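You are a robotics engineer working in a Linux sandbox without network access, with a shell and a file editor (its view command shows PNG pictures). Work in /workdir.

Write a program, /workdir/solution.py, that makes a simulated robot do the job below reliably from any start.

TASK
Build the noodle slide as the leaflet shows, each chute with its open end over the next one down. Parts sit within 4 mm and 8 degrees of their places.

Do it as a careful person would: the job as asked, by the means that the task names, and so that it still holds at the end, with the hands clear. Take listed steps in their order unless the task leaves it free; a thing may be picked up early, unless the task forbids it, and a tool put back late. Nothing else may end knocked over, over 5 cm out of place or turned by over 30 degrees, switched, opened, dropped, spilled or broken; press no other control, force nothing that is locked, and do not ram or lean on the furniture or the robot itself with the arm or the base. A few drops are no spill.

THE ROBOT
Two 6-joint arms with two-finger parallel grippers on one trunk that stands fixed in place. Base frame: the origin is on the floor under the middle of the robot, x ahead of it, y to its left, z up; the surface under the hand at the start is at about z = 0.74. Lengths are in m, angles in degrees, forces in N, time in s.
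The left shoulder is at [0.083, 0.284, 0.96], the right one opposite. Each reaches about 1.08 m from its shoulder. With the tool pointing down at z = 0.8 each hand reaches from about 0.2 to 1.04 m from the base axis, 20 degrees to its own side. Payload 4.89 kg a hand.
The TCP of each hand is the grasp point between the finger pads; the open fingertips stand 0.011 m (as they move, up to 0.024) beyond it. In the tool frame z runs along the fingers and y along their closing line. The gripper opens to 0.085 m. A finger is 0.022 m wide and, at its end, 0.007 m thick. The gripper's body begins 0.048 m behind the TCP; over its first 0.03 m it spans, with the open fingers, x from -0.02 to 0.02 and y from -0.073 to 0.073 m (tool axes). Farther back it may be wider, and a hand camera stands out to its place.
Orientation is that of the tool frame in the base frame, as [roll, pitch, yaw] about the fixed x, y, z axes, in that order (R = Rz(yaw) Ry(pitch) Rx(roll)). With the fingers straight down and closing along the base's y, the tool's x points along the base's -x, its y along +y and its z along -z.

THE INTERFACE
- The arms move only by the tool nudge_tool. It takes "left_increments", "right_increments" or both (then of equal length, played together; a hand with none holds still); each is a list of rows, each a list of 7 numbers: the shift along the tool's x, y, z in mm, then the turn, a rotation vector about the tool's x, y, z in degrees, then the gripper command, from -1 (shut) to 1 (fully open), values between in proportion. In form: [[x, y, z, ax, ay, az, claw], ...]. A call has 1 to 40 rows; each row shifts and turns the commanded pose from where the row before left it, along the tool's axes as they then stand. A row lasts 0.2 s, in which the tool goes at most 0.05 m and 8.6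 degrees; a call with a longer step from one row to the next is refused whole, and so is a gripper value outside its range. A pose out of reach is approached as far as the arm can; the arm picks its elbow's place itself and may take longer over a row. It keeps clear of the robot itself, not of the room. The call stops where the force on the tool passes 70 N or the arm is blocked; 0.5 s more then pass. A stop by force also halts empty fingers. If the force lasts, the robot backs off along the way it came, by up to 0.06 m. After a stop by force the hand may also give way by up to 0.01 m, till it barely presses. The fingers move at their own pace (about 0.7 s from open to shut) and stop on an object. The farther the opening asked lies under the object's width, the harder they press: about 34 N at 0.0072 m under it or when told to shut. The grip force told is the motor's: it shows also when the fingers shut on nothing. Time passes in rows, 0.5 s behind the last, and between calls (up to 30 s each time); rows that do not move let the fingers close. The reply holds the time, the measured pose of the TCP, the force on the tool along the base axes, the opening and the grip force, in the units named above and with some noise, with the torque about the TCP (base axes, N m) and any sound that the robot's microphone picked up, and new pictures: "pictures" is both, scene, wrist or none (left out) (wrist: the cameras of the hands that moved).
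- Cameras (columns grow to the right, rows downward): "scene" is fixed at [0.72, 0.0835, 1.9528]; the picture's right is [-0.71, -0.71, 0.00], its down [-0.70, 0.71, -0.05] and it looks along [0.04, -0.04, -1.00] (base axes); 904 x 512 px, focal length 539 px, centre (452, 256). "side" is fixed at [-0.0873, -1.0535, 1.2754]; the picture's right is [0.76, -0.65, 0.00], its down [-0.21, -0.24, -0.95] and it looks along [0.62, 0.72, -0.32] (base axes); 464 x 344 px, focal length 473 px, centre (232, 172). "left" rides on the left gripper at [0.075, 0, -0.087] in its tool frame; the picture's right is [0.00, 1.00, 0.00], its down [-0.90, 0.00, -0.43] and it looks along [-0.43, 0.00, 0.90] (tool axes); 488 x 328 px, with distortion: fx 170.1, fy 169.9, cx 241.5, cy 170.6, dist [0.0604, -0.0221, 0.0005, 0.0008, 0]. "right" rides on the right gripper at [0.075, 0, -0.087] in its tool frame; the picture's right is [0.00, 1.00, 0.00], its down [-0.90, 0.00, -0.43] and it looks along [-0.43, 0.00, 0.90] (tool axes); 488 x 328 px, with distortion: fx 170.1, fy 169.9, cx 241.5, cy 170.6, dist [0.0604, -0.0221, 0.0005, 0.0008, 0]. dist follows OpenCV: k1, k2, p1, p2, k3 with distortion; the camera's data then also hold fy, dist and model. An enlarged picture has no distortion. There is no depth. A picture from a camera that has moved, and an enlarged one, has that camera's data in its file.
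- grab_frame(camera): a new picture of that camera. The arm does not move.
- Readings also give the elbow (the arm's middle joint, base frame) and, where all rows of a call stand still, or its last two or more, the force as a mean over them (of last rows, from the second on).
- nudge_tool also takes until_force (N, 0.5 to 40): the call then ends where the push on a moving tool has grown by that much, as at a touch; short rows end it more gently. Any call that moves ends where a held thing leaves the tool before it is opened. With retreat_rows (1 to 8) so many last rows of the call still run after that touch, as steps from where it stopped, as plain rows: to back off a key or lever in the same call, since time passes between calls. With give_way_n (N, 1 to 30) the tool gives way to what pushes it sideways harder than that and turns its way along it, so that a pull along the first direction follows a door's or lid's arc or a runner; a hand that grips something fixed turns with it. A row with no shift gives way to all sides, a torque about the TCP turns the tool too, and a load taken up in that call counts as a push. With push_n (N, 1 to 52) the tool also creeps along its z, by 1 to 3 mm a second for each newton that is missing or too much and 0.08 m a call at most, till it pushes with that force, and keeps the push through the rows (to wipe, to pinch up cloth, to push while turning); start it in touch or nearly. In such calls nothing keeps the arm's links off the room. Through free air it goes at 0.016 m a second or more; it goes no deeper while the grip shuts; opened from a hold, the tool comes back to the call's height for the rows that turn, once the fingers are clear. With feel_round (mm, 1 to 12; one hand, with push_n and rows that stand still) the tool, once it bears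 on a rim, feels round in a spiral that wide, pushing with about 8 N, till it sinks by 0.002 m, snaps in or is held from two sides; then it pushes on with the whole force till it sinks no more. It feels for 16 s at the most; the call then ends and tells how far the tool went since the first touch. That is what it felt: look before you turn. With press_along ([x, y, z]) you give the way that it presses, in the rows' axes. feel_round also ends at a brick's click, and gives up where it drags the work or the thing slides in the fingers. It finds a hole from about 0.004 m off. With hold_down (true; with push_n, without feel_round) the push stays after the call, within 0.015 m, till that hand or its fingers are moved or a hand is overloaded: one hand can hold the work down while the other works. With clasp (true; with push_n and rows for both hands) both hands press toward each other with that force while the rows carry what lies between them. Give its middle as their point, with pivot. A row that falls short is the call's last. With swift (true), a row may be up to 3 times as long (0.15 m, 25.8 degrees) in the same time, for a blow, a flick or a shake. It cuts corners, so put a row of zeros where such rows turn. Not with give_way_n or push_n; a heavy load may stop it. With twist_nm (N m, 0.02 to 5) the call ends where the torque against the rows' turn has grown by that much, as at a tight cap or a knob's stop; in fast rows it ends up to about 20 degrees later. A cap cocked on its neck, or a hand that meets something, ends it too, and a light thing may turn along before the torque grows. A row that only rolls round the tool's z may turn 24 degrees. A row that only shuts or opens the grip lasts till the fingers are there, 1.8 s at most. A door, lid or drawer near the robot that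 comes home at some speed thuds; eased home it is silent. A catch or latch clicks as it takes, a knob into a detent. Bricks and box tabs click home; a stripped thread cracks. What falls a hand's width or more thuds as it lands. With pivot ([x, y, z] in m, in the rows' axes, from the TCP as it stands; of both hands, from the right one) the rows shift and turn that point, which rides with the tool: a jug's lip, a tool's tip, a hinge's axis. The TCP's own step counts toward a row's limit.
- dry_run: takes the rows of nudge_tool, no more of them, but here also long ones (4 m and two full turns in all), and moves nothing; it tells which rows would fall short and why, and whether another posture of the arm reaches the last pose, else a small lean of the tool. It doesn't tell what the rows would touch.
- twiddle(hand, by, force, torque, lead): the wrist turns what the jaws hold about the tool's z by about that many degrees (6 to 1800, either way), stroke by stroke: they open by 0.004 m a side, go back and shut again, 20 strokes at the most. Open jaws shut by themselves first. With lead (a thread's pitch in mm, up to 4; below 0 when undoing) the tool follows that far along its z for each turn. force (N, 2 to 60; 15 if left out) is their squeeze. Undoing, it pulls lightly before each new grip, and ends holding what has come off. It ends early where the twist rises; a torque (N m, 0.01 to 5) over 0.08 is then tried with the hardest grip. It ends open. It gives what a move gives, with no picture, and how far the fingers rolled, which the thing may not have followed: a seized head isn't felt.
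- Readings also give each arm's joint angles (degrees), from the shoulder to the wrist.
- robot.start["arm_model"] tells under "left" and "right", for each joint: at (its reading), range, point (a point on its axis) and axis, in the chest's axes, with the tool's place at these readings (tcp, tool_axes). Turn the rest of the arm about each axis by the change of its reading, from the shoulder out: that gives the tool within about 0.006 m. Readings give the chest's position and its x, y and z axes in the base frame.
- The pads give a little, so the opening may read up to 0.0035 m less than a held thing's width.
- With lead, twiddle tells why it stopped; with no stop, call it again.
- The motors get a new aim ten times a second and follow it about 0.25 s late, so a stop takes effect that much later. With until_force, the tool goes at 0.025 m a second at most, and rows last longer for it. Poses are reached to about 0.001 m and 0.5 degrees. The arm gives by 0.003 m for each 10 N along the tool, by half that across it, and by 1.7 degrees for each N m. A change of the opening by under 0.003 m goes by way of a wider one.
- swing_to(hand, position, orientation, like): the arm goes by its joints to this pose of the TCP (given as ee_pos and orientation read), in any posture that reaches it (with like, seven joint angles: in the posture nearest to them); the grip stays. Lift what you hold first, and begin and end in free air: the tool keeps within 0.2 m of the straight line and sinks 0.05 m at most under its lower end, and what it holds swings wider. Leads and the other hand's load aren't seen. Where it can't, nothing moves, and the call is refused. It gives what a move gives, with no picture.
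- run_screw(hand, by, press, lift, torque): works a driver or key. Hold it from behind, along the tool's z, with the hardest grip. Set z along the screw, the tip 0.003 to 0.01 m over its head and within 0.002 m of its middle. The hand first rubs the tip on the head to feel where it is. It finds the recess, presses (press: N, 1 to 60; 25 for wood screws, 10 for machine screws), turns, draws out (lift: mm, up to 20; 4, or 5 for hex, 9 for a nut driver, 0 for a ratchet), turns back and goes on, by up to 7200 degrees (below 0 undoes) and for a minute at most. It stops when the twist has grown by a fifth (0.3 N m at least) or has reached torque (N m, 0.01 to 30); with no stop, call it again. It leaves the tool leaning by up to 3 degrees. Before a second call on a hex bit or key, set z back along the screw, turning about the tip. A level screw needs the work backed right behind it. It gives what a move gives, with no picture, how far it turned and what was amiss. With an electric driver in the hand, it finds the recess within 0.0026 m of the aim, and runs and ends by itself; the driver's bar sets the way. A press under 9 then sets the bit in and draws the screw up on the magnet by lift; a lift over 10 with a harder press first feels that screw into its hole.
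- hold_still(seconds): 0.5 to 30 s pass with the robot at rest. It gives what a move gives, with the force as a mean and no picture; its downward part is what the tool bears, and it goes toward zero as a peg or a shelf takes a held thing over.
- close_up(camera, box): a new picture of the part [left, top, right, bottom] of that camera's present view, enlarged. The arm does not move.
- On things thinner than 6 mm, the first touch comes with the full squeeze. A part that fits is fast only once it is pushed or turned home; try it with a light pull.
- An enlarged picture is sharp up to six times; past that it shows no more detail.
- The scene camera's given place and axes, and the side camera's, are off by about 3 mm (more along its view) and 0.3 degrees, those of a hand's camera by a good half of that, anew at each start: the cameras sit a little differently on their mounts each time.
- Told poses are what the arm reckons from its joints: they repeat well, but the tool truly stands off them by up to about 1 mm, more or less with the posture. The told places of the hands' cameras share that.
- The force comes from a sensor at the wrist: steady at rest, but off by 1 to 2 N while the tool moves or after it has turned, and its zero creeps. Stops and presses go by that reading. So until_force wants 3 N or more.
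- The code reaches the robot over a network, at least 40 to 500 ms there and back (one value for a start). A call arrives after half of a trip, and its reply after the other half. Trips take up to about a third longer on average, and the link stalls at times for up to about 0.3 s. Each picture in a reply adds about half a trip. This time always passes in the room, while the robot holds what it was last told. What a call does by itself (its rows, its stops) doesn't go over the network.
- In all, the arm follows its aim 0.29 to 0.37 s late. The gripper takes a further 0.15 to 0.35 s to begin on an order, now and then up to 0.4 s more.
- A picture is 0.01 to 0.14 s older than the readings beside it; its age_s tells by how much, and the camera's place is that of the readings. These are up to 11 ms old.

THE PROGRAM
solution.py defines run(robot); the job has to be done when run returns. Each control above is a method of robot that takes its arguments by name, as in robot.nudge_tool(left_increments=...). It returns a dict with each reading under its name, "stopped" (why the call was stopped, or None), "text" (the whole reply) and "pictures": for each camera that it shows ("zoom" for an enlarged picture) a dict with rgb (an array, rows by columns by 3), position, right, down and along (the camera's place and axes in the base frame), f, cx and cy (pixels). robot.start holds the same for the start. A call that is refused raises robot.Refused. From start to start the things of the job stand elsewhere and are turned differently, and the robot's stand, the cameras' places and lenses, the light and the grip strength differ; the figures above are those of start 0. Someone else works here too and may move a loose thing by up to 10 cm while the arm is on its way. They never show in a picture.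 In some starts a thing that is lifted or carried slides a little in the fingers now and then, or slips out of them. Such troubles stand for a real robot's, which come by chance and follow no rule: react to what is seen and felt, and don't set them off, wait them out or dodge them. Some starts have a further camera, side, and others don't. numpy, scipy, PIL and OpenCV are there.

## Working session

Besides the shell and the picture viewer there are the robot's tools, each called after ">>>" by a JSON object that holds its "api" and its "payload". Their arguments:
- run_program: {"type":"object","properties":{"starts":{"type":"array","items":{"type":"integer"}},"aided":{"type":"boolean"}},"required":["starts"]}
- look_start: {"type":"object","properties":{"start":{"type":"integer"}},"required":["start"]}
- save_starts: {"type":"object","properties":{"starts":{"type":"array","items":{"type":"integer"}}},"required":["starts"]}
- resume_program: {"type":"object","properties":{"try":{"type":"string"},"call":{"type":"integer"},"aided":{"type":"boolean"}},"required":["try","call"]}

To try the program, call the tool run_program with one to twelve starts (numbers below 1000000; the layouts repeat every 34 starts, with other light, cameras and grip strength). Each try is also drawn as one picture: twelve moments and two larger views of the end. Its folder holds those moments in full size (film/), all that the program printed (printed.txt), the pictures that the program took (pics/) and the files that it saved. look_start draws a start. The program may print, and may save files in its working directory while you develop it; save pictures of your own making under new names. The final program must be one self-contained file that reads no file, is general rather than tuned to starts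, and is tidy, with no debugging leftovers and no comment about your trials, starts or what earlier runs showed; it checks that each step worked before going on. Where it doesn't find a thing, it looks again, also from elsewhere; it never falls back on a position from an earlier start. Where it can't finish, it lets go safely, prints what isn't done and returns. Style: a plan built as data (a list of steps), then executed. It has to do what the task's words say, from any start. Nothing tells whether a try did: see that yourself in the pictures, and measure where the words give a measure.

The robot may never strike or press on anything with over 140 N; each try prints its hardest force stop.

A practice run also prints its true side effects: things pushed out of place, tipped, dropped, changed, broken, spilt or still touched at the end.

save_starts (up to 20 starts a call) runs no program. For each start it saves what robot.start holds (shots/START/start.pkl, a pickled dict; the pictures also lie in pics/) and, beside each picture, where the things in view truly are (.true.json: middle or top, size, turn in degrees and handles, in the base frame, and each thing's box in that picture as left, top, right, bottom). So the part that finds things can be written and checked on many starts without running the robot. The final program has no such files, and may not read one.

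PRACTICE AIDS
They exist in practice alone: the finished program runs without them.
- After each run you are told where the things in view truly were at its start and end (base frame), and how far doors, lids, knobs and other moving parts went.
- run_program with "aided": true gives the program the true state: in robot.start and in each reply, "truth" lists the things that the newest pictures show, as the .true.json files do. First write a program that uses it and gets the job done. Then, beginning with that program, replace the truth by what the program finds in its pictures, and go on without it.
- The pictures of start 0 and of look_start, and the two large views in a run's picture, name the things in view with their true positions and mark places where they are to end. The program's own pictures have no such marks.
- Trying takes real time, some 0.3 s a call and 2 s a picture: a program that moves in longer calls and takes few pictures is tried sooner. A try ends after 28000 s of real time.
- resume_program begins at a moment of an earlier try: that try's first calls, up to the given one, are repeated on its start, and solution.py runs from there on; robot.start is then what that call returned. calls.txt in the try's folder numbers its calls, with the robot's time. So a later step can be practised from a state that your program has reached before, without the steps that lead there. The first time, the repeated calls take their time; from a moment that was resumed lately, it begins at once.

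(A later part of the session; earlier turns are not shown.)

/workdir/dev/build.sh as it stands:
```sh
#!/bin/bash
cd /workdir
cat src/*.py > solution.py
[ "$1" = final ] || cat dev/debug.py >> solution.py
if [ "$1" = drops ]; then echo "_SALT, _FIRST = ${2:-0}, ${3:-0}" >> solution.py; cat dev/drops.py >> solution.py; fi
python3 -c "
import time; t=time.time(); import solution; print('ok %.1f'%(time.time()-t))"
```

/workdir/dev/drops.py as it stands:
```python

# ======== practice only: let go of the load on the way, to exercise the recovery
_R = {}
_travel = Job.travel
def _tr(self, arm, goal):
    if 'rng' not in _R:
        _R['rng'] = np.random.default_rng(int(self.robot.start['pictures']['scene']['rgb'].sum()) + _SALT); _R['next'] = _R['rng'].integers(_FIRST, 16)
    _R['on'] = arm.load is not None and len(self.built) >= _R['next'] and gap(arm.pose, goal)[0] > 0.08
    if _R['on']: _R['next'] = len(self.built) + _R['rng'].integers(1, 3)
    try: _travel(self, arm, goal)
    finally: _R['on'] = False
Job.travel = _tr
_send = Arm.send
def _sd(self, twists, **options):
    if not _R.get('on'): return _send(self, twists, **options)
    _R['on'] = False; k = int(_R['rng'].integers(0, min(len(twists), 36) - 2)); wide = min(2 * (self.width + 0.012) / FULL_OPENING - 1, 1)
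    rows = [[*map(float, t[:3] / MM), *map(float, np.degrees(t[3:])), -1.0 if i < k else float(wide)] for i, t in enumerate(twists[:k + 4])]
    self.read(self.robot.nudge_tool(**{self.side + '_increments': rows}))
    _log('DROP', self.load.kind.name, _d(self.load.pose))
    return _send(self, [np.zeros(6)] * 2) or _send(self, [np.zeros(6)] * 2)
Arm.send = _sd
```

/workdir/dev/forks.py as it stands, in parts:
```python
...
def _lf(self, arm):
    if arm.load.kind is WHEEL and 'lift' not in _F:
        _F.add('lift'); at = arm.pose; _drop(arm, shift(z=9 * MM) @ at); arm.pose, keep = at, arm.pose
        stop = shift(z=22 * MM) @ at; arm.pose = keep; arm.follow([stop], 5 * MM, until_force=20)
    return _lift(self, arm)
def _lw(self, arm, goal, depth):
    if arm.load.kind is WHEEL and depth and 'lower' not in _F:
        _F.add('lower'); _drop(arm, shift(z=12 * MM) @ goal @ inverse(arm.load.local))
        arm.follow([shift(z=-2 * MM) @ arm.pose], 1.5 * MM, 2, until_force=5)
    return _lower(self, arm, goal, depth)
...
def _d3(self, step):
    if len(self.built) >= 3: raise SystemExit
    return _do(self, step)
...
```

```bash
cd /workdir; for f in runs/030_start*/log.txt; do echo $f; cut -c1-190 $f | grep -v "choose\|mounts"; done
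```

```text
runs/030_start170/log.txt
  48    65 survey 12s base (878.9 -62.9 740.1 y-89.5 t0.0) leaflet (1020.7 -39.9 744.9 y1.3 t1.3) missing [] built 0 odd []
  50    93   inspect 1 [0.69, 0.7] (904.8 -441.7 766.8 y89.8 t0.0) ERR [-0.2 -1.7 -2.2] y179.8 t0.0/11
  62   113 DROP width 0.0479
  65   119   took w47.9 [-0.9 0.0 -0.3 | -0.2 -0.1 0.3]
  67   124   seat [0.79, 0.79] base (878.9 -63.0 740.3 y-89.4 t0.0) [-12.1 -31.6 42.0 | 0.0 0.0 0.0]
  68   124   hold [0.34, 0.76] 0.78 w47.9 [0.1 -0.9 8.8 | -0.5 -2.4 0.1] loose [-0.4 -1.0 9.0 | -0.3 -1.3 0.2] ERR [ 0.1 -1.2 -0.5] y-179.4 t2.4/11
  74   136 DROP width 0.0259
  75   137 SETBACK the water wheel has slipped [0.34, 0.76, 0.48, 0.37] (841.0 -65.4 822.2 y90.4 t1.2)
  94   173 audit [0.56] 1
  94   173 survey 4s base (878.9 -62.9 740.1 y-89.5 t0.0) leaflet (1020.7 -40.0 744.9 y1.3 t1.3) missing [] built 1 odd []
  97   200   inspect 1 [0.73, 0.73] (929.7 304.4 743.9 y-2.7 t0.1) 
 105   214   took w4.9 [-0.1 0.0 1.8 | 0.4 -0.4 0.2]
 107   220   seat [0.75, 0.75] base (879.2 -62.7 739.9 y-89.5 t0.0) [-89.9 -34.8 15.7 | 0.0 0.0 0.0]
 108   220   hold [0.43, 0.75] 0.75 w4.9 [0.3 0.6 -0.0 | 5.1 -0.9 0.9] loose [-0.0 0.6 -0.1 | 5.1 -0.9 0.6] 
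 113   231   lower short -0.5 off [-0.5 0.3 -0.5 | -0.0 -0.1 -0.1] F [0.3, -0.3, 0.9]
 117   236 BUILT 2 cup ring [0.74] [-0.7 0.4 -0.3 | -0.0 -0.1 0.2] 
 119   240   inspect 1 [0.8, 0.81] (714.3 175.5 743.9 y12.3 t0.2) ERR [ 0.4 -0.6 -0.1] y-0.7 t0.2/0
 127   255   took w25.5 [0.4 0.0 0.2 | 0.3 0.3 0.3]
 130   260   seat [0.66, 0.66] base (879.1 -62.3 739.7 y-89.7 t0.0) [-132.2 80.1 14.0 | 0.0 -0.0 0.0]
 131   260   hold [0.73, 0.72] False w25.5 [0.1 -0.3 0.2 | -0.3 0.6 0.8] loose [-0.1 -0.4 0.4 | -0.4 0.7 0.3] ERR [ 0.7 -0.6  0.3] y-1.1 t0.7/1
 136   271   lower short 0.7 off [0.1 0.4 0.7 | -0.1 -0.1 -0.0] F [-0.9, 0.5, 3.4]
 140   276 BUILT 3 long post first peg [0.77] [-0.3 -0.5 0.1 | -0.2 0.1 0.2] ERR [ 0.8 -0.8 -0.3] y-0.7 t0.0/0
runs/030_start171/log.txt
  47    58 survey 11s base (871.4 -80.6 740.0 y95.2 t0.0) leaflet (1017.7 -88.7 746.1 y-1.7 t1.4) missing [] built 0 odd []
  49    88   inspect 1 [0.75, 0.76] (904.4 -489.2 768.0 y90.3 t0.0) ERR [-0.6  0.8 -1. ] y-179.7 t0.0/11
  61   107 DROP width 0.0481
  64   112   took w48.1 [1.0 -0.0 -0.6 | 0.1 0.3 0.0]
  66   117   seat [0.76, 0.76] base (871.3 -81.0 740.0 y95.2 t0.0) [-12.1 -31.6 42.0 | 0.0 0.0 0.0]
  67   117   hold [0.39, 0.78] False w48.1 [0.7 0.9 8.5 | 0.2 -2.2 0.4] loose [0.7 0.9 8.5 | 0.2 -2.2 0.4] ERR [-1.   1.1  0.1] y-179.9 t12.6/4
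  73   129 DROP width 0.0259
  74   131 SETBACK the water wheel has slipped [0.39, 0.78] (902.0 -117.9 822.1 y95.1 t12.6)
  92   164 audit [0.74] 1
  92   164 survey 4s base (871.9 -80.5 739.9 y95.2 t0.0) leaflet (1017.7 -88.7 746.1 y-1.7 t1.4) missing [] built 1 odd []
  95   193   inspect 1 [0.68, 0.68] (929.8 205.8 743.4 y-6.2 t0.1) 
 103   206   took w5.7 [0.6 0.0 0.4 | 0.4 0.4 0.1]
 105   213   seat [0.61, 0.61] base (871.0 -81.5 739.8 y95.3 t0.0) [-89.9 -34.8 15.7 | 0.0 0.0 0.0]
 106   213   hold [0.58, 0.6] False w5.7 [0.4 -0.4 -0.0 | 0.8 0.6 -2.2] loose [0.7 -0.4 -0.5 | 1.1 0.5 -1.9] 
 111   221   lower short -0.5 off [0.2 -0.2 -0.5 | -0.0 -0.2 0.0] F [0.5, 0.6, -0.6]
 115   227 BUILT 2 cup ring [0.8] [0.4 1.1 -0.7 | 0.2 0.0 -0.4] 
 118   242   inspect 1 [0.74, 0.74] (680.7 -116.2 740.7 y-24.8 t0.1) ERR [-0.2  0.8  0.7] y0.2 t0.1/0
 126   256   took w25.7 [-0.5 0.0 0.2 | 0.4 0.0 -0.3]
 129   259   seat [0.44, 0.45] base (870.6 -80.3 740.1 y95.3 t0.0) [-132.0 79.4 14.0 | 0.0 -0.0 -0.0]
 130   259   hold [0.78, 0.79] False w25.7 [-0.3 0.8 0.4 | -0.1 0.0 -0.5] loose [-0.3 0.9 0.5 | -0.2 0.1 -0.7] ERR [-0.1  0.9 -0.5] y-0.2 t0.2/1
 135   269   lower short -0.5 off [-0.6 -0.3 -0.5 | -0.1 0.1 0.4] F [-0.6, -2.6, 0.1]
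 139   274 BUILT 3 long post first peg [0.83] [0.2 -1.4 -0.1 | 0.2 0.1 0.7] ERR [-1.1  0.7  0.1] y-0.7 t0.0/0
runs/030_start189/log.txt
  45    58 survey 14s base (798.7 107.1 740.0 y179.4 t0.0) leaflet (1028.9 52.0 745.3 y-0.2 t1.2) missing [] built 0 odd []
  47    87   inspect 1 [0.74, 0.74] (904.3 -339.8 767.0 y-90.1 t0.0) ERR [-0.7  0.2 -2. ] y-0.1 t0.0/11
  59   108 DROP width 0.0481
  62   114   took w48.1 [-0.4 -0.0 0.8 | -0.3 0.3 0.1]
  64   119   seat [0.7, 0.7] base (798.9 107.0 740.0 y179.3 t0.0) [-12.1 -31.6 42.0 | 0.0 0.0 0.0]
  65   119   hold [0.42, 0.8] False w48.1 [-0.7 0.2 8.7 | -0.1 2.0 -0.4] loose [-0.7 0.2 8.7 | -0.1 2.0 -0.4] ERR [-1.   0.7 -0.6] y-0.2 t13.2/26
  71   130 DROP width 0.026
  72   132 SETBACK the water wheel has slipped [0.42, 0.8] (829.0 138.7 825.4 y-0.2 t13.2)
  88   167 audit [0.71] 1
  88   167 survey 4s base (798.7 107.1 740.0 y179.4 t0.0) leaflet (1028.9 52.0 745.3 y-0.2 t1.2) missing [] built 1 odd []
  90   183   inspect 1 [0.68, 0.67] (927.2 442.0 744.3 y-0.4 t0.1) 
  98   198   took w4.8 [0.2 0.0 1.3 | -0.1 0.2 0.3]
 100   203   seat [0.76, 0.77] base (799.4 106.9 740.0 y179.3 t0.0) [-89.9 -34.8 15.7 | 0.0 0.0 0.0]
 101   203   hold [0.36, 0.7] 0.71 w4.8 [-0.5 -1.1 0.1 | -5.3 -0.0 -0.4] loose [0.2 -1.1 -0.1 | -5.5 -0.3 -1.3] 
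 106   214   lower short -0.8 off [0.4 -0.1 -0.8 | -0.1 -0.1 -0.0] F [0.1, -0.1, 2.1]
 110   220 BUILT 2 cup ring [0.69] [0.6 0.4 0.2 | -0.1 -0.4 0.7] 
 112   224   inspect 1 [0.64, 0.63] (807.3 459.3 743.2 y-50.3 t0.1) ERR [ 0.3  0.4 -0.8] y0.7 t0.1/0
 120   240   took w25.6 [0.5 -0.0 0.3 | -0.0 -0.0 -0.3]
 123   248   seat [0.69, 0.69] base (799.8 106.6 740.0 y179.3 t0.0) [-132.0 79.9 14.0 | 0.0 0.0 -0.0]
 124   248   hold [0.78, 0.79] False w25.6 [-0.2 -0.3 0.2 | -0.3 0.2 0.6] loose [-0.6 -0.3 0.6 | -0.2 0.4 0.9] ERR [ 0.2 -0.1 -0.5] y-0.5 t0.6/0
 129   258   lower short -0.2 off [-0.1 -0.2 -0.2 | 0.1 -0.4 -0.1] F [0.9, -0.3, 1.1]
 133   264 BUILT 3 long post first peg [0.7] [-0.1 -0.7 -0.6 | -0.3 -0.0 0.3] ERR [ 0.9 -0.4 -0. ] y-0.7 t0.0/0
```

```bash
cd /workdir; sed -i 's/shift(z=9 \* MM) @ at/shift(z=13.5 * MM) @ at/; s/shift(z=12 \* MM) @ goal/shift(z=13.5 * MM) @ goal/; s/len(self.built) >= 3/len(self.built) >= 1/' dev/forks.py; dev/build.sh; cat dev/forks.py >> solution.py; python3 -c "import solution"
```

```text
ok 1.1
```

>>> {"api": "run_program", "payload": {"starts": [223,172], "aided": true}}

```text
start 223: the program ran to its end; ended at 243 s after 117 calls; force stops 0; side effects: none; picture: runs/031_start223/film.png
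truly, at the start (base frame, m): noodle slide base middle [0.8, 0.106, 0.765], turned 179.0 degrees; short post middle [0.789, 0.556, 0.764], turned 11.0 degrees; chute middle [0.763, -0.067, 0.761], turned 23.0 degrees; long post middle [1.108, 0.315, 0.782], turned 159.0 degrees; chute middle [0.776, -0.216, 0.765], turned -90.0 degrees; long post middle [0.807, 0.459, 0.786], turned -141.0 degrees; short post middle [0.625, 0.439, 0.764], turned -2.0 degrees; chute middle [0.855, -0.216, 0.765], turned -90.0 degrees; long post middle [0.93, 0.293, 0.786], turned -43.0 degrees; long post middle [0.627, 0.368, 0.782], turned 73.0 degrees; chute middle [0.956, -0.186, 0.765], turned 105.0 degrees; long post middle [0.81, 0.404, 0.786], turned -29.0 degrees; long post middle [0.87, 0.294, 0.786], turned -22.0 degrees; short post middle [0.738, 0.286, 0.768], turned 81.0 degrees; spout middle [0.71, -0.49, 0.759], turned 180.0 degrees; water wheel middle [0.905, -0.34, 0.769], turned -90.0 degrees
truly, at the end (base frame, m): noodle slide base middle [0.799, 0.106, 0.765], turned 179.0 degrees; short post middle [0.789, 0.556, 0.764], turned 11.0 degrees; chute middle [0.763, -0.067, 0.761], turned 23.0 degrees; long post middle [1.108, 0.315, 0.782], turned 159.0 degrees; chute middle [0.777, -0.216, 0.765], turned -90.0 degrees; long post middle [0.807, 0.459, 0.786], turned -141.0 degrees; short post middle [0.625, 0.439, 0.764], turned -2.0 degrees; chute middle [0.856, -0.216, 0.765], turned -90.0 degrees; long post middle [0.93, 0.293, 0.786], turned -43.0 degrees; long post middle [0.627, 0.368, 0.782], turned 73.0 degrees; chute middle [0.957, -0.186, 0.765], turned 105.0 degrees; long post middle [0.81, 0.404, 0.786], turned -29.0 degrees; long post middle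 [0.87, 0.294, 0.786], turned -22.0 degrees; short post middle [0.738, 0.286, 0.768], turned 81.0 degrees; spout middle [0.71, -0.49, 0.759], turned 180.0 degrees; water wheel middle [0.811, 0.138, 0.782], turned 180.0 degrees
dropped, width 0.0388
Setback: the water wheel has slipped
dropped, width 0.0388
Setback: the water wheel has slipped

start 172: the program ran to its end; ended at 239 s after 120 calls; force stops 0; side effects: none; picture: runs/031_start172/film.png
truly, at the start (base frame, m): noodle slide base middle [0.855, 0.052, 0.765], turned -85.0 degrees; short post middle [0.61, 0.38, 0.764], turned -172.0 degrees; chute middle [0.697, -0.216, 0.765], turned -90.0 degrees; long post middle [0.687, 0.055, 0.782], turned 89.0 degrees; chute middle [0.776, -0.216, 0.765], turned -90.0 degrees; long post middle [0.696, 0.138, 0.782], turned 7.0 degrees; short post middle [1.057, 0.366, 0.764], turned -13.0 degrees; chute middle [0.855, -0.216, 0.765], turned -90.0 degrees; long post middle [0.732, 0.287, 0.786], turned 14.0 degrees; long post middle [0.895, 0.272, 0.786], turned -12.0 degrees; chute middle [1.003, -0.312, 0.761], turned -55.0 degrees; long post middle [0.755, 0.336, 0.786], turned -118.0 degrees; long post middle [0.705, 0.525, 0.782], turned -82.0 degrees; short post middle [0.856, 0.528, 0.764], turned -34.0 degrees; spout middle [0.862, -0.471, 0.759], turned -157.0 degrees; water wheel middle [0.905, -0.34, 0.769], turned -90.0 degrees
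truly, at the end (base frame, m): noodle slide base middle [0.856, 0.052, 0.765], turned -85.0 degrees; short post middle [0.61, 0.38, 0.764], turned -172.0 degrees; chute middle [0.698, -0.216, 0.765], turned -90.0 degrees; long post middle [0.687, 0.055, 0.782], turned 89.0 degrees; chute middle [0.777, -0.216, 0.765], turned -90.0 degrees; long post middle [0.696, 0.138, 0.782], turned 7.0 degrees; short post middle [1.057, 0.366, 0.764], turned -13.0 degrees; chute middle [0.856, -0.216, 0.765], turned -90.0 degrees; long post middle [0.732, 0.287, 0.786], turned 14.0 degrees; long post middle [0.895, 0.272, 0.786], turned -12.0 degrees; chute middle [1.003, -0.312, 0.761], turned -55.0 degrees; long post middle [0.755, 0.336, 0.786], turned -118.0 degrees; long post middle [0.705, 0.525, 0.782], turned -82.0 degrees; short post middle [0.856, 0.528, 0.764], turned -34.0 degrees; spout middle [0.862, -0.471, 0.759], turned -157.0 degrees; water wheel middle [0.826, 0.062, 0.782], turned -85.0 degrees
dropped, width 0.0389
Setback: the water wheel has slipped
dropped, width 0.0389
Setback: the water wheel has slipped
```

```bash
cd /workdir; for f in runs/031_start*/log.txt; do echo $f; cut -c1-190 $f | grep -v "choose\|mounts"; done
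```

```text
runs/031_start172/log.txt
  47    59 survey 14s base (855.8 52.6 740.1 y-85.5 t0.0) leaflet (1032.8 40.8 740.5 y3.2 t0.1) missing [] built 0 odd []
  49    88   inspect 1 [0.78, 0.77] (905.5 -340.0 767.9 y-90.2 t0.0) ERR [ 0.5  0.  -1.1] y-0.2 t0.0/11
  61   108 DROP width 0.0389
  62   109 SETBACK the water wheel has slipped [] (905.5 -339.9 768.1 y89.8 t0.0)
  80   142 audit [0.02] 0
  80   142 survey 4s base (855.8 52.6 740.1 y-85.5 t0.0) leaflet (1032.8 40.8 740.6 y3.2 t0.1) missing [] built 0 odd []
  83   170   inspect 1 [0.79, 0.78] (907.7 -339.4 768.2 y-89.4 t0.1) ERR [ 0.7  0.6 -0.8] y-0.4 t0.1/11
  92   187   took w48.1 [0.4 0.0 0.7 | 0.3 0.3 0.1]
  94   192   seat [0.78, 0.78] base (856.2 52.8 740.3 y-85.4 t0.0) [-12.1 -31.6 42.0 | 0.0 0.0 0.0]
  95   192   hold [0.78, 0.79] False w48.1 [-0.2 -0.0 0.6 | -0.4 0.3 0.4] loose [0.0 0.0 0.6 | -0.9 -1.1 0.2] ERR [ 1.1  0.9 -0.5] y-0.7 t14.8/4
 101   202 DROP width 0.0389
 102   204 SETBACK the water wheel has slipped [0.78, 0.79] (838.0 70.0 830.5 y-85.5 t16.1)
 120   238 audit [0.71] 1
 120   238 survey 5s base (856.8 52.4 740.1 y-85.4 t0.0) leaflet (1032.8 40.8 740.6 y3.2 t0.1) missing [] built 1 odd []
runs/031_start223/log.txt
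  46    62 survey 13s base (800.2 106.5 740.2 y179.4 t0.0) leaflet (1029.3 51.5 746.5 y-0.1 t1.4) missing [] built 0 odd []
  48    89   inspect 1 [0.76, 0.75] (905.5 -340.6 766.5 y-90.0 t0.0) ERR [ 0.5 -0.6 -2.5] y0.0 t0.0/11
  60   110 DROP width 0.0388
  61   111 SETBACK the water wheel has slipped [] (905.5 -340.5 766.6 y90.0 t0.0)
  78   145 audit [0.03] 0
  78   145 survey 5s base (800.1 106.5 740.2 y179.5 t0.0) leaflet (1029.3 51.5 746.5 y-0.1 t1.4) missing [] built 0 odd []
  81   170   inspect 1 [0.72, 0.72] (908.2 -339.3 767.2 y-89.8 t0.1) ERR [ 1.2  0.7 -1.8] y0.2 t0.1/11
  90   188   took w48.0 [-0.6 -0.0 -0.3 | 0.4 0.1 -0.3]
  92   193   seat [0.67, 0.67] base (800.6 106.6 740.1 y179.5 t0.0) [-12.1 -31.6 42.0 | 0.0 0.0 0.0]
  93   193   hold [0.77, 0.78] 0.79 w48.0 [-1.2 0.2 -0.5 | 0.5 0.1 -0.2] loose [-1.8 0.3 -0.4 | 0.5 2.2 -0.3] ERR [ 1.4  0.5 -0.5] y-0.5 t15.0/4
  99   205 DROP width 0.0388
 100   207 SETBACK the water wheel has slipped [0.77, 0.78, 0.78, 0.78] (827.6 138.5 831.4 y179.7 t12.9)
 117   242 audit [0.73] 1
 117   242 survey 5s base (799.7 106.3 740.2 y179.5 t0.0) leaflet (1029.3 51.5 746.5 y-0.1 t1.4) missing [] built 1 odd []
```

```bash
cd /workdir; dev/build.sh final; cp solution.py /tmp/final_v3.py; diff /tmp/final_v2.py solution.py; grep -n "open(\|pickle\|truth\|_log" solution.py; python3 -m pyflakes solution.py 2>&1 | head
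```

```text
ok 1.0
945a946
> EMPTY = 0.8 * MM  # fingers that shut further than this have nothing between them
982c983,984
<         self.opening, self.load, self.grip, self.way_out = FULL_OPENING, None, None, None
---
>         self.opening, self.way_out = FULL_OPENING, None
>         self.load, self.grip, self.held_width = None, None, 0.0
999c1001,1002
<         return self.width > max(self.grip.width - 15 * MM, 0.8 * MM)
---
>         """Whether the fingers stand as they did when they shut on the load."""
>         return self.width > max(self.held_width - 3 * MM, EMPTY)
1009c1012
<                 raise Setback(f'the {self.load.kind.name} is not in the fingers')
---
>                 raise Setback(f'the {self.load.kind.name} has slipped')
1779c1782
<         if abs(arm.width - grip.width) > 6 * MM or arm.width < 0.8 * MM:
---
>         if abs(arm.width - grip.width) > 6 * MM or arm.width < EMPTY:
1785c1788
<         arm.load, arm.grip, arm.way_out = part, grip, None
---
>         arm.load, arm.grip, arm.held_width, arm.way_out = part, grip, min(arm.width, grip.width), None
1794c1797,1798
<         if arm.follow([next(clear, poses[0])], 5 * MM, until_force=20):
---
>         out_of_forks = [shift(z=22 * MM) @ arm.pose] if part.kind is WHEEL else []
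>         if any(arm.follow([stop], 5 * MM, until_force=20) for stop in (*out_of_forks, next(clear, poses[0]))):
2039c2043,2047
<         arm.follow([shift(z=TABLE - 20 * MM - part.corners[:, 2].min()) @ arm.pose], 3 * MM, 2, until_force=4)
---
>         self.let_down(arm)
> 
>     def let_down(self, arm):
>         """Go straight down until the load bears on something, and let go."""
>         arm.follow([shift(z=TABLE - 45 * MM - arm.load.corners[:, 2].min()) @ arm.pose], 3 * MM, 2, until_force=4)
2041a2050,2064
>     def recover_slip(self, arm):
>         """Free fingers that have shut on nothing, on the load lower down, or on a thing that stands close by."""
>         part, arm.load = arm.load, None
>         self.loose = [other for other in self.loose if other is not part]
>         arm.set_opening(0)
>         if arm.width < EMPTY:
>             arm.follow([shift(z=20 * MM) @ arm.pose], 6 * MM)
>             return
>         arm.load, arm.held_width = part, arm.width
>         part.pose = shift(z=-20 * MM) @ part.pose
>         if Obstacles(self.things()).allow(arm, arm.pose, arm.width, 10 * MM):
>             self.put_away(arm)
>         else:
>             self.let_down(arm)
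> 
2048,2050c2071
<                 self.loose.remove(arm.load)
<                 arm.load = None
<                 arm.follow([shift(z=20 * MM) @ arm.pose], 6 * MM)
---
>                 self.recover_slip(arm)
python3.13: No module named pyflakes
```

>>> {"api": "run_program", "payload": {"starts": [257,156,157,158,159,160,161,162,163,164,165,166]}}

```text
start 257: the program ran to its end; ended at 841 s after 467 calls; force stops 0; side effects: none; picture: runs/032_start257/film.png
truly, at the start (base frame, m): noodle slide base middle [0.8, 0.106, 0.765], turned 179.0 degrees; short post middle [0.789, 0.556, 0.764], turned 11.0 degrees; chute middle [0.763, -0.067, 0.761], turned 23.0 degrees; long post middle [1.108, 0.315, 0.782], turned 159.0 degrees; chute middle [0.776, -0.216, 0.765], turned -90.0 degrees; long post middle [0.807, 0.459, 0.786], turned -141.0 degrees; short post middle [0.625, 0.439, 0.764], turned -2.0 degrees; chute middle [0.855, -0.216, 0.765], turned -90.0 degrees; long post middle [0.93, 0.293, 0.786], turned -43.0 degrees; long post middle [0.627, 0.368, 0.782], turned 73.0 degrees; chute middle [0.956, -0.186, 0.765], turned 105.0 degrees; long post middle [0.81, 0.404, 0.786], turned -29.0 degrees; long post middle [0.87, 0.294, 0.786], turned -22.0 degrees; short post middle [0.738, 0.286, 0.768], turned 81.0 degrees; spout middle [0.71, -0.49, 0.759], turned 180.0 degrees; water wheel middle [0.905, -0.34, 0.769], turned -90.0 degrees
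truly, at the end (base frame, m): noodle slide base middle [0.8, 0.106, 0.765], turned 179.0 degrees; short post middle [0.93, 0.024, 0.922], turned -88.0 degrees; chute middle [0.718, 0.139, 0.811], turned -1.0 degrees; long post middle [0.839, 0.026, 0.868], turned 179.0 degrees; chute middle [0.675, 0.072, 0.847], turned 89.0 degrees; long post middle [0.931, 0.025, 0.796], turned -89.0 degrees; short post middle [0.734, 0.027, 0.85], turned -1.0 degrees; chute middle [0.739, 0.027, 0.883], turned 180.0 degrees; long post middle [0.931, 0.024, 0.868], turned 2.0 degrees; long post middle [0.674, 0.076, 0.796], turned 89.0 degrees; chute middle [0.844, 0.027, 0.919], turned 179.0 degrees; long post middle [0.734, 0.027, 0.796], turned -91.0 degrees; long post middle [0.839, 0.026, 0.796], turned -1.0 degrees; short post middle [0.723, 0.139, 0.778], turned -1.0 degrees; spout middle [0.914, 0.024, 0.953], turned -180.0 degrees; water wheel middle [0.811, 0.138, 0.782], turned -1.0 degrees

start 156: the program ran to its end; ended at 896 s after 456 calls; force stops 0; side effects: none; picture: runs/032_start156/film.png
truly, at the start (base frame, m): noodle slide base middle [0.832, -0.042, 0.765], turned -88.0 degrees; short post middle [0.893, 0.354, 0.768], turned 90.0 degrees; chute middle [0.698, -0.568, 0.761], turned -167.0 degrees; long post middle [0.684, -0.141, 0.782], turned -90.0 degrees; chute middle [0.776, -0.316, 0.765], turned -90.0 degrees; long post middle [0.783, 0.317, 0.786], turned -6.0 degrees; short post middle [1.035, 0.244, 0.764], turned -40.0 degrees; chute middle [0.918, -0.275, 0.765], turned 147.0 degrees; long post middle [0.883, 0.414, 0.782], turned -123.0 degrees; long post middle [0.79, 0.444, 0.782], turned -11.0 degrees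; chute middle [0.988, -0.419, 0.761], turned -70.0 degrees; long post middle [0.804, 0.371, 0.786], turned 132.0 degrees; long post middle [0.651, -0.081, 0.782], turned 88.0 degrees; short post middle [0.623, 0.335, 0.764], turned 120.0 degrees; spout middle [0.862, -0.509, 0.759], turned -33.0 degrees; water wheel middle [0.905, -0.44, 0.769], turned -90.0 degrees
truly, at the end (base frame, m): noodle slide base middle [0.832, -0.042, 0.765], turned -88.0 degrees; short post middle [0.803, -0.12, 0.778], turned 91.0 degrees; chute middle [0.802, -0.125, 0.811], turned 91.0 degrees; long post middle [0.911, 0.0, 0.796], turned 2.0 degrees; chute middle [0.914, -0.1, 0.883], turned -88.0 degrees; long post middle [0.868, -0.166, 0.796], turned -89.0 degrees; short post middle [0.914, -0.105, 0.85], turned -88.0 degrees; chute middle [0.873, -0.166, 0.847], turned -179.0 degrees; long post middle [0.914, -0.105, 0.796], turned -177.0 degrees; long post middle [0.911, 0.001, 0.868], turned -88.0 degrees; chute middle [0.911, 0.005, 0.919], turned -88.0 degrees; long post middle [0.909, 0.092, 0.868], turned 91.0 degrees; long post middle [0.909, 0.092, 0.796], turned 92.0 degrees; short post middle [0.908, 0.092, 0.922], turned 1.0 degrees; spout middle [0.908, 0.076, 0.953], turned -89.0 degrees; water wheel middle [0.8, -0.031, 0.782], turned -88.0 degrees

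start 157: the program ran to its end; ended at 1173 s after 523 calls; force stops 0; side effects: none; picture: runs/032_start157/film.png
truly, at the start (base frame, m): noodle slide base middle [0.874, -0.05, 0.765], turned -86.0 degrees; short post middle [0.703, -0.079, 0.764], turned -76.0 degrees; chute middle [0.709, -0.3, 0.765], turned 95.0 degrees; long post middle [0.931, 0.347, 0.786], turned 22.0 degrees; chute middle [0.776, -0.316, 0.765], turned -90.0 degrees; long post middle [0.719, 0.328, 0.786], turned -38.0 degrees; short post middle [0.708, 0.174, 0.768], turned -47.0 degrees; chute middle [0.882, -0.306, 0.765], turned -121.0 degrees; long post middle [0.817, 0.512, 0.782], turned -98.0 degrees; long post middle [0.951, 0.461, 0.782], turned 33.0 degrees; chute middle [0.999, -0.363, 0.762], turned -112.0 degrees; long post middle [0.773, 0.176, 0.786], turned 44.0 degrees; long post middle [0.719, 0.032, 0.782], turned 114.0 degrees; short post middle [0.749, 0.419, 0.764], turned 80.0 degrees; spout middle [0.786, -0.47, 0.763], turned -92.0 degrees; water wheel middle [0.905, -0.44, 0.769], turned -90.0 degrees
truly, at the end (base frame, m): noodle slide base middle [0.874, -0.05, 0.765], turned -86.0 degrees; short post middle [0.847, -0.129, 0.778], turned -86.0 degrees; chute middle [0.918, -0.172, 0.847], turned -177.0 degrees; long post middle [0.952, -0.005, 0.868], turned -87.0 degrees; chute middle [0.952, 0.0, 0.919], turned -87.0 degrees; long post middle [0.914, -0.173, 0.796], turned -88.0 degrees; short post middle [0.958, -0.109, 0.85], turned -87.0 degrees; chute middle [0.848, -0.133, 0.811], turned 94.0 degrees; long post middle [0.946, 0.087, 0.868], turned -85.0 degrees; long post middle [0.952, -0.005, 0.796], turned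 4.0 degrees; chute middle [0.958, -0.105, 0.883], turned -87.0 degrees; long post middle [0.958, -0.11, 0.796], turned 3.0 degrees; long post middle [0.946, 0.087, 0.796], turned -175.0 degrees; short post middle [0.947, 0.087, 0.922], turned 94.0 degrees; spout middle [0.947, 0.071, 0.953], turned -86.0 degrees; water wheel middle [0.842, -0.04, 0.782], turned -87.0 degrees

start 158: the program ran to its end; ended at 1125 s after 480 calls; force stops 0; side effects: none; picture: runs/032_start158/film.png
truly, at the start (base frame, m): noodle slide base middle [0.861, 0.018, 0.765], turned -88.0 degrees; short post middle [0.677, 0.364, 0.768], turned 12.0 degrees; chute middle [0.672, -0.119, 0.761], turned -98.0 degrees; long post middle [0.685, 0.216, 0.786], turned -13.0 degrees; chute middle [0.784, -0.445, 0.761], turned -126.0 degrees; long post middle [0.701, 0.491, 0.782], turned -129.0 degrees; short post middle [0.652, 0.027, 0.764], turned -145.0 degrees; chute middle [0.827, -0.218, 0.765], turned 161.0 degrees; long post middle [0.666, 0.144, 0.782], turned 44.0 degrees; long post middle [0.891, 0.51, 0.782], turned -172.0 degrees; chute middle [1.056, -0.277, 0.761], turned 1.0 degrees; long post middle [0.843, 0.273, 0.786], turned -42.0 degrees; long post middle [0.778, 0.376, 0.786], turned 3.0 degrees; short post middle [0.743, 0.255, 0.768], turned -140.0 degrees; spout middle [0.639, -0.353, 0.759], turned 11.0 degrees; water wheel middle [0.905, -0.39, 0.769], turned -90.0 degrees
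truly, at the end (base frame, m): noodle slide base middle [0.861, 0.018, 0.765], turned -88.0 degrees; short post middle [0.943, -0.044, 0.85], turned -88.0 degrees; chute middle [0.831, -0.064, 0.811], turned 92.0 degrees; long post middle [0.943, -0.045, 0.796], turned 2.0 degrees; chute middle [0.943, -0.04, 0.883], turned -88.0 degrees; long post middle [0.937, 0.152, 0.868], turned -180.0 degrees; short post middle [0.831, -0.06, 0.778], turned -178.0 degrees; chute middle [0.901, -0.106, 0.847], turned -178.0 degrees; long post middle [0.937, 0.152, 0.796], turned 91.0 degrees; long post middle [0.94, 0.06, 0.796], turned -177.0 degrees; chute middle [0.939, 0.064, 0.919], turned -88.0 degrees; long post middle [0.939, 0.06, 0.868], turned -178.0 degrees; long post middle [0.897, -0.106, 0.796], turned 3.0 degrees; short post middle [0.937, 0.152, 0.922], turned -179.0 degrees; spout middle [0.937, 0.136, 0.953], turned -89.0 degrees; water wheel middle [0.829, 0.028, 0.782], turned -88.0 degrees

start 159: the program ran to its end; ended at 908 s after 456 calls; force stops 0; side effects: none; picture: runs/032_start159/film.png
truly, at the start (base frame, m): noodle slide base middle [0.851, -0.038, 0.765], turned -5.0 degrees; short post middle [0.788, 0.503, 0.764], turned -13.0 degrees; chute middle [0.678, -0.358, 0.761], turned 92.0 degrees; long post middle [0.852, 0.215, 0.786], turned 117.0 degrees; chute middle [0.826, -0.266, 0.765], turned -90.0 degrees; long post middle [1.004, 0.216, 0.786], turned -108.0 degrees; short post middle [0.751, 0.153, 0.764], turned -57.0 degrees; chute middle [0.906, -0.25, 0.765], turned 97.0 degrees; long post middle [0.896, 0.296, 0.786], turned -49.0 degrees; long post middle [0.836, 0.163, 0.782], turned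 -97.0 degrees; chute middle [1.051, -0.293, 0.761], turned 177.0 degrees; long post middle [0.998, 0.114, 0.782], turned -73.0 degrees; long post middle [0.943, 0.494, 0.782], turned 47.0 degrees; short post middle [0.872, 0.351, 0.768], turned 61.0 degrees; spout middle [0.758, -0.303, 0.763], turned -127.0 degrees; water wheel middle [0.955, -0.39, 0.769], turned -90.0 degrees
truly, at the end (base frame, m): noodle slide base middle [0.851, -0.038, 0.765], turned -5.0 degrees; short post middle [0.923, 0.036, 0.85], turned -95.0 degrees; chute middle [0.978, -0.012, 0.847], turned -94.0 degrees; long post middle [0.726, 0.053, 0.796], turned 85.0 degrees; chute middle [0.93, -0.077, 0.811], turned 175.0 degrees; long post middle [0.818, 0.045, 0.868], turned -95.0 degrees; short post middle [0.925, -0.077, 0.778], turned -95.0 degrees; chute middle [0.919, 0.037, 0.883], turned -5.0 degrees; long post middle [0.727, 0.053, 0.868], turned -95.0 degrees; long post middle [0.818, 0.045, 0.796], turned -95.0 degrees; chute middle [0.814, 0.045, 0.919], turned -5.0 degrees; long post middle [0.978, -0.016, 0.796], turned -95.0 degrees; long post middle [0.922, 0.036, 0.796], turned -5.0 degrees; short post middle [0.727, 0.053, 0.922], turned -5.0 degrees; spout middle [0.743, 0.052, 0.953], turned -5.0 degrees; water wheel middle [0.835, -0.068, 0.782], turned -5.0 degrees

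start 160: the program ran to its end; ended at 1140 s after 552 calls; force stops 0; side effects: none; picture: runs/032_start160/film.png
truly, at the start (base frame, m): noodle slide base middle [0.841, -0.049, 0.765], turned -93.0 degrees; short post middle [0.804, 0.364, 0.768], turned -64.0 degrees; chute middle [0.674, -0.294, 0.765], turned 103.0 degrees; long post middle [0.624, 0.224, 0.782], turned -120.0 degrees; chute middle [0.755, -0.33, 0.765], turned 92.0 degrees; long post middle [0.815, 0.46, 0.782], turned 91.0 degrees; short post middle [0.671, -0.123, 0.764], turned -172.0 degrees; chute middle [0.832, -0.351, 0.765], turned 85.0 degrees; long post middle [0.695, 0.176, 0.786], turned 137.0 degrees; long post middle [0.665, 0.09, 0.782], turned 29.0 degrees; chute middle [1.056, -0.532, 0.761], turned 12.0 degrees; long post middle [0.904, 0.366, 0.786], turned -27.0 degrees; long post middle [0.908, 0.455, 0.782], turned -165.0 degrees; short post middle [0.878, 0.283, 0.768], turned 134.0 degrees; spout middle [0.641, -0.517, 0.759], turned -83.0 degrees; water wheel middle [0.905, -0.44, 0.769], turned -90.0 degrees
truly, at the end (base frame, m): noodle slide base middle [0.841, -0.049, 0.765], turned -93.0 degrees; short post middle [0.918, -0.118, 0.85], turned -93.0 degrees; chute middle [0.871, -0.175, 0.847], turned 178.0 degrees; long post middle [0.923, -0.013, 0.796], turned 177.0 degrees; chute middle [0.919, -0.113, 0.883], turned -93.0 degrees; long post middle [0.867, -0.175, 0.796], turned 88.0 degrees; short post middle [0.806, -0.124, 0.778], turned 177.0 degrees; chute middle [0.806, -0.128, 0.811], turned 87.0 degrees; long post middle [0.918, -0.118, 0.796], turned 87.0 degrees; long post middle [0.928, 0.079, 0.796],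 turned 87.0 degrees; chute middle [0.924, -0.008, 0.919], turned -93.0 degrees; long post middle [0.923, -0.013, 0.868], turned -93.0 degrees; long post middle [0.928, 0.079, 0.868], turned 177.0 degrees; short post middle [0.928, 0.079, 0.922], turned 87.0 degrees; spout middle [0.927, 0.063, 0.953], turned -94.0 degrees; water wheel middle [0.81, -0.035, 0.782], turned -93.0 degrees
Setback: the short post is not between the fingers
Setback: the base is not where it was

start 161: the program ran to its end; ended at 895 s after 453 calls; force stops 0; side effects: none; picture: runs/032_start161/film.png
truly, at the start (base frame, m): noodle slide base middle [0.858, -0.046, 0.765], turned -96.0 degrees; short post middle [0.82, 0.336, 0.768], turned -47.0 degrees; chute middle [0.697, -0.316, 0.765], turned -90.0 degrees; long post middle [0.689, 0.074, 0.782], turned 106.0 degrees; chute middle [0.776, -0.316, 0.765], turned -90.0 degrees; long post middle [0.64, 0.351, 0.782], turned 131.0 degrees; short post middle [0.822, 0.216, 0.768], turned -1.0 degrees; chute middle [0.855, -0.316, 0.765], turned -90.0 degrees; long post middle [0.654, -0.047, 0.782], turned -27.0 degrees; long post middle [0.83, 0.289, 0.786], turned 10.0 degrees; chute middle [1.021, -0.45, 0.761], turned -100.0 degrees; long post middle [0.639, 0.028, 0.782], turned -77.0 degrees; long post middle [0.914, 0.197, 0.786], turned -9.0 degrees; short post middle [0.881, 0.31, 0.768], turned -37.0 degrees; spout middle [0.936, -0.527, 0.759], turned 14.0 degrees; water wheel middle [0.905, -0.44, 0.769], turned -90.0 degrees
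truly, at the end (base frame, m): noodle slide base middle [0.858, -0.046, 0.765], turned -96.0 degrees; short post middle [0.818, -0.12, 0.778], turned -96.0 degrees; chute middle [0.931, -0.115, 0.883], turned -96.0 degrees; long post middle [0.877, -0.174, 0.796], turned 84.0 degrees; chute middle [0.817, -0.124, 0.811], turned 84.0 degrees; long post middle [0.942, -0.015, 0.868], turned -5.0 degrees; short post middle [0.931, -0.119, 0.85], turned -6.0 degrees; chute middle [0.882, -0.175, 0.847], turned 174.0 degrees; long post middle [0.951, 0.077, 0.796], turned 85.0 degrees; long post middle [0.951, 0.077, 0.868], turned 84.0 degrees; chute middle [0.942, -0.01, 0.919], turned -96.0 degrees; long post middle [0.931, -0.119, 0.796], turned -95.0 degrees; long post middle [0.942, -0.015, 0.796], turned -5.0 degrees; short post middle [0.951, 0.077, 0.922], turned -6.0 degrees; spout middle [0.949, 0.061, 0.953], turned -96.0 degrees; water wheel middle [0.827, -0.031, 0.782], turned -96.0 degrees

start 162: the program ran to its end; ended at 891 s after 472 calls; force stops 0; side effects: none; picture: runs/032_start162/film.png
truly, at the start (base frame, m): noodle slide base middle [0.872, -0.102, 0.765], turned -90.0 degrees; short post middle [0.721, 0.127, 0.768], turned 32.0 degrees; chute middle [0.696, -0.171, 0.761], turned -112.0 degrees; long post middle [0.721, 0.009, 0.782], turned 32.0 degrees; chute middle [0.733, -0.364, 0.765], turned 61.0 degrees; long post middle [1.024, 0.295, 0.782], turned -60.0 degrees; short post middle [0.8, 0.461, 0.764], turned 171.0 degrees; chute middle [0.88, -0.359, 0.765], turned -120.0 degrees; long post middle [0.918, 0.276, 0.786], turned 159.0 degrees; long post middle [0.904, 0.174, 0.786], turned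 158.0 degrees; chute middle [1.072, -0.493, 0.761], turned 120.0 degrees; long post middle [1.061, 0.229, 0.782], turned -176.0 degrees; long post middle [0.775, 0.251, 0.786], turned 56.0 degrees; short post middle [0.625, 0.168, 0.764], turned 69.0 degrees; spout middle [0.811, -0.605, 0.759], turned 82.0 degrees; water wheel middle [0.905, -0.49, 0.769], turned -90.0 degrees
truly, at the end (base frame, m): noodle slide base middle [0.872, -0.102, 0.765], turned -90.0 degrees; short post middle [0.952, -0.166, 0.85], turned 0.0 degrees; chute middle [0.84, -0.184, 0.811], turned 90.0 degrees; long post middle [0.952, 0.03, 0.796], turned 90.0 degrees; chute middle [0.909, -0.227, 0.847], turned -179.0 degrees; long post middle [0.952, 0.03, 0.868], turned -90.0 degrees; short post middle [0.952, 0.03, 0.922], turned 90.0 degrees; chute middle [0.951, -0.162, 0.883], turned -89.0 degrees; long post middle [0.904, -0.227, 0.796], turned 91.0 degrees; long post middle [0.952, -0.167, 0.796], turned 91.0 degrees; chute middle [0.951, -0.058, 0.919], turned -90.0 degrees; long post middle [0.951, -0.062, 0.868], turned -179.0 degrees; long post middle [0.952, -0.062, 0.796], turned 1.0 degrees; short post middle [0.84, -0.179, 0.778], turned 0.0 degrees; spout middle [0.952, 0.014, 0.953], turned -90.0 degrees; water wheel middle [0.839, -0.09, 0.782], turned -90.0 degrees

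start 163: the program ran to its end; ended at 885 s after 470 calls; force stops 0; side effects: none; picture: runs/032_start163/film.png
truly, at the start (base frame, m): noodle slide base middle [0.826, -0.007, 0.765], turned -87.0 degrees; short post middle [0.631, 0.287, 0.764], turned 177.0 degrees; chute middle [0.678, -0.499, 0.761], turned -160.0 degrees; long post middle [0.623, 0.391, 0.782], turned 121.0 degrees; chute middle [0.776, -0.266, 0.765], turned -90.0 degrees; long post middle [0.707, 0.341, 0.786], turned -100.0 degrees; short post middle [0.91, 0.406, 0.768], turned -3.0 degrees; chute middle [0.855, -0.266, 0.765], turned -90.0 degrees; long post middle [1.048, 0.279, 0.782], turned 148.0 degrees; long post middle [0.669, 0.462, 0.782], turned 85.0 degrees; chute middle [1.008, -0.356, 0.761], turned -45.0 degrees; long post middle [0.639, 0.186, 0.782], turned 80.0 degrees; long post middle [0.986, 0.077, 0.782], turned 52.0 degrees; short post middle [0.646, 0.116, 0.764], turned -56.0 degrees; spout middle [0.733, -0.373, 0.763], turned -166.0 degrees; water wheel middle [0.905, -0.39, 0.769], turned -90.0 degrees
truly, at the end (base frame, m): noodle slide base middle [0.827, -0.007, 0.765], turned -87.0 degrees; short post middle [0.911, -0.067, 0.85], turned -176.0 degrees; chute middle [0.87, -0.129, 0.847], turned -177.0 degrees; long post middle [0.9, 0.129, 0.868], turned 92.0 degrees; chute middle [0.911, -0.063, 0.883], turned -87.0 degrees; long post middle [0.905, 0.037, 0.796], turned 4.0 degrees; short post middle [0.9, 0.129, 0.922], turned -87.0 degrees; chute middle [0.8, -0.089, 0.811], turned 93.0 degrees; long post middle [0.866, -0.13, 0.796], turned 93.0 degrees; long post middle [0.905, 0.038, 0.868], turned 3.0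 degrees; chute middle [0.905, 0.042, 0.919], turned -87.0 degrees; long post middle [0.9, 0.129, 0.796], turned 93.0 degrees; long post middle [0.91, -0.067, 0.796], turned 4.0 degrees; short post middle [0.799, -0.085, 0.778], turned -87.0 degrees; spout middle [0.9, 0.113, 0.953], turned -87.0 degrees; water wheel middle [0.795, 0.003, 0.782], turned -87.0 degrees

start 164: the program ran to its end; ended at 820 s after 435 calls; force stops 0; side effects: none; picture: runs/032_start164/film.png
truly, at the start (base frame, m): noodle slide base middle [0.788, -0.127, 0.765], turned -14.0 degrees; short post middle [0.687, 0.352, 0.764], turned 21.0 degrees; chute middle [0.685, -0.623, 0.761], turned -138.0 degrees; long post middle [0.881, 0.083, 0.786], turned -98.0 degrees; chute middle [0.765, -0.433, 0.765], turned -98.0 degrees; long post middle [0.628, 0.135, 0.782], turned -23.0 degrees; short post middle [0.775, 0.32, 0.764], turned -25.0 degrees; chute middle [0.868, -0.431, 0.765], turned -87.0 degrees; long post middle [0.676, 0.066, 0.786], turned -135.0 degrees; long post middle [0.773, 0.359, 0.782], turned 85.0 degrees; chute middle [0.934, -0.416, 0.765], turned -90.0 degrees; long post middle [0.946, 0.091, 0.786], turned 119.0 degrees; long post middle [0.882, 0.242, 0.786], turned -41.0 degrees; short post middle [0.639, 0.212, 0.764], turned -157.0 degrees; spout middle [0.647, -0.308, 0.759], turned 179.0 degrees; water wheel middle [0.905, -0.54, 0.769], turned -90.0 degrees
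truly, at the end (base frame, m): noodle slide base middle [0.788, -0.127, 0.765], turned -14.0 degrees; short post middle [0.871, -0.065, 0.85], turned -104.0 degrees; chute middle [0.859, -0.178, 0.811], turned 165.0 degrees; long post middle [0.871, -0.065, 0.796], turned -104.0 degrees; chute middle [0.764, -0.039, 0.919], turned -14.0 degrees; long post middle [0.917, -0.126, 0.796], turned -14.0 degrees; short post middle [0.679, -0.017, 0.922], turned -14.0 degrees; chute middle [0.918, -0.122, 0.847], turned -104.0 degrees; long post middle [0.679, -0.017, 0.796], turned -104.0 degrees; long post middle [0.679, -0.017, 0.868], turned 76.0 degrees; chute middle [0.867, -0.064, 0.883], turned -15.0 degrees; long post middle [0.768, -0.04, 0.868], turned 76.0 degrees; long post middle [0.768, -0.04, 0.796], turned -104.0 degrees; short post middle [0.855, -0.177, 0.778], turned 165.0 degrees; spout middle [0.694, -0.02, 0.953], turned -14.0 degrees; water wheel middle [0.768, -0.154, 0.782], turned -14.0 degrees

start 165: the program ran to its end; ended at 1048 s after 497 calls; force stops 0; side effects: none; picture: runs/032_start165/film.png
truly, at the start (base frame, m): noodle slide base middle [0.835, 0.005, 0.765], turned -90.0 degrees; short post middle [0.909, 0.34, 0.768], turned -139.0 degrees; chute middle [0.682, -0.245, 0.765], turned 50.0 degrees; long post middle [0.945, 0.414, 0.786], turned 76.0 degrees; chute middle [0.776, -0.266, 0.765], turned -90.0 degrees; long post middle [0.802, 0.386, 0.786], turned 145.0 degrees; short post middle [0.976, 0.078, 0.764], turned 18.0 degrees; chute middle [0.855, -0.239, 0.765], turned 103.0 degrees; long post middle [0.693, 0.349, 0.786], turned 58.0 degrees; long post middle [0.709, 0.222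, 0.786], turned 100.0 degrees; chute middle [0.997, -0.29, 0.761], turned -70.0 degrees; long post middle [0.66, 0.081, 0.782], turned 107.0 degrees; long post middle [0.686, -0.05, 0.782], turned -71.0 degrees; short post middle [0.842, 0.488, 0.764], turned 103.0 degrees; spout middle [0.968, -0.512, 0.759], turned -91.0 degrees; water wheel middle [0.905, -0.39, 0.769], turned -90.0 degrees
truly, at the end (base frame, m): noodle slide base middle [0.835, 0.005, 0.765], turned -90.0 degrees; short post middle [0.914, 0.137, 0.922], turned 179.0 degrees; chute middle [0.802, -0.077, 0.811], turned 90.0 degrees; long post middle [0.915, 0.045, 0.796], turned 0.0 degrees; chute middle [0.871, -0.12, 0.847], turned 180.0 degrees; long post middle [0.914, 0.137, 0.868], turned 90.0 degrees; short post middle [0.803, -0.073, 0.778], turned 0.0 degrees; chute middle [0.915, 0.049, 0.919], turned -90.0 degrees; long post middle [0.914, 0.045, 0.868], turned 0.0 degrees; long post middle [0.867, -0.12, 0.796], turned 90.0 degrees; chute middle [0.916, -0.057, 0.883], turned -90.0 degrees; long post middle [0.915, -0.06, 0.796], turned 89.0 degrees; long post middle [0.915, 0.137, 0.796], turned 0.0 degrees; short post middle [0.915, -0.061, 0.85], turned -1.0 degrees; spout middle [0.914, 0.121, 0.953], turned -91.0 degrees; water wheel middle [0.803, 0.016, 0.782], turned -90.0 degrees
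Setback: the chute is not between the fingers

start 166: the program ran to its end; ended at 825 s after 446 calls; force stops 0; side effects: none; picture: runs/032_start166/film.png
truly, at the start (base frame, m): noodle slide base middle [0.835, -0.095, 0.765], turned -90.0 degrees; short post middle [0.73, 0.414, 0.764], turned 26.0 degrees; chute middle [0.698, -0.334, 0.765], turned 97.0 degrees; long post middle [0.806, 0.113, 0.786], turned 143.0 degrees; chute middle [0.776, -0.366, 0.765], turned -90.0 degrees; long post middle [0.636, 0.229, 0.782], turned 1.0 degrees; short post middle [0.894, 0.142, 0.768], turned 47.0 degrees; chute middle [0.83, -0.396, 0.765], turned -90.0 degrees; long post middle [0.804, 0.443, 0.782], turned -103.0 degrees; long post middle [0.936, 0.305, 0.786], turned 100.0 degrees; chute middle [1.005, -0.44, 0.761], turned -53.0 degrees; long post middle [0.65, -0.042, 0.782], turned -143.0 degrees; long post middle [0.634, 0.056, 0.782], turned 113.0 degrees; short post middle [0.704, 0.174, 0.768], turned 101.0 degrees; spout middle [0.916, -0.334, 0.763], turned 159.0 degrees; water wheel middle [0.905, -0.49, 0.769], turned -90.0 degrees
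truly, at the end (base frame, m): noodle slide base middle [0.835, -0.095, 0.765], turned -90.0 degrees; short post middle [0.915, -0.159, 0.85], turned -90.0 degrees; chute middle [0.804, -0.176, 0.811], turned 90.0 degrees; long post middle [0.915, -0.16, 0.796], turned 90.0 degrees; chute middle [0.915, -0.05, 0.919], turned -89.0 degrees; long post middle [0.867, -0.22, 0.796], turned 0.0 degrees; short post middle [0.916, 0.038, 0.922], turned 88.0 degrees; chute middle [0.915, -0.155, 0.883], turned -90.0 degrees; long post middle [0.916, 0.037, 0.868], turned -90.0 degrees; long post middle [0.915, -0.055, 0.868], turned 90.0 degrees; chute middle [0.871, -0.219, 0.847], turned -180.0 degrees; long post middle [0.915, -0.055, 0.796], turned -180.0 degrees; long post middle [0.915, 0.037, 0.796], turned 90.0 degrees; short post middle [0.803, -0.172, 0.778], turned 90.0 degrees; spout middle [0.915, 0.021, 0.953], turned -91.0 degrees; water wheel middle [0.804, -0.082, 0.782], turned -90.0 degrees
```

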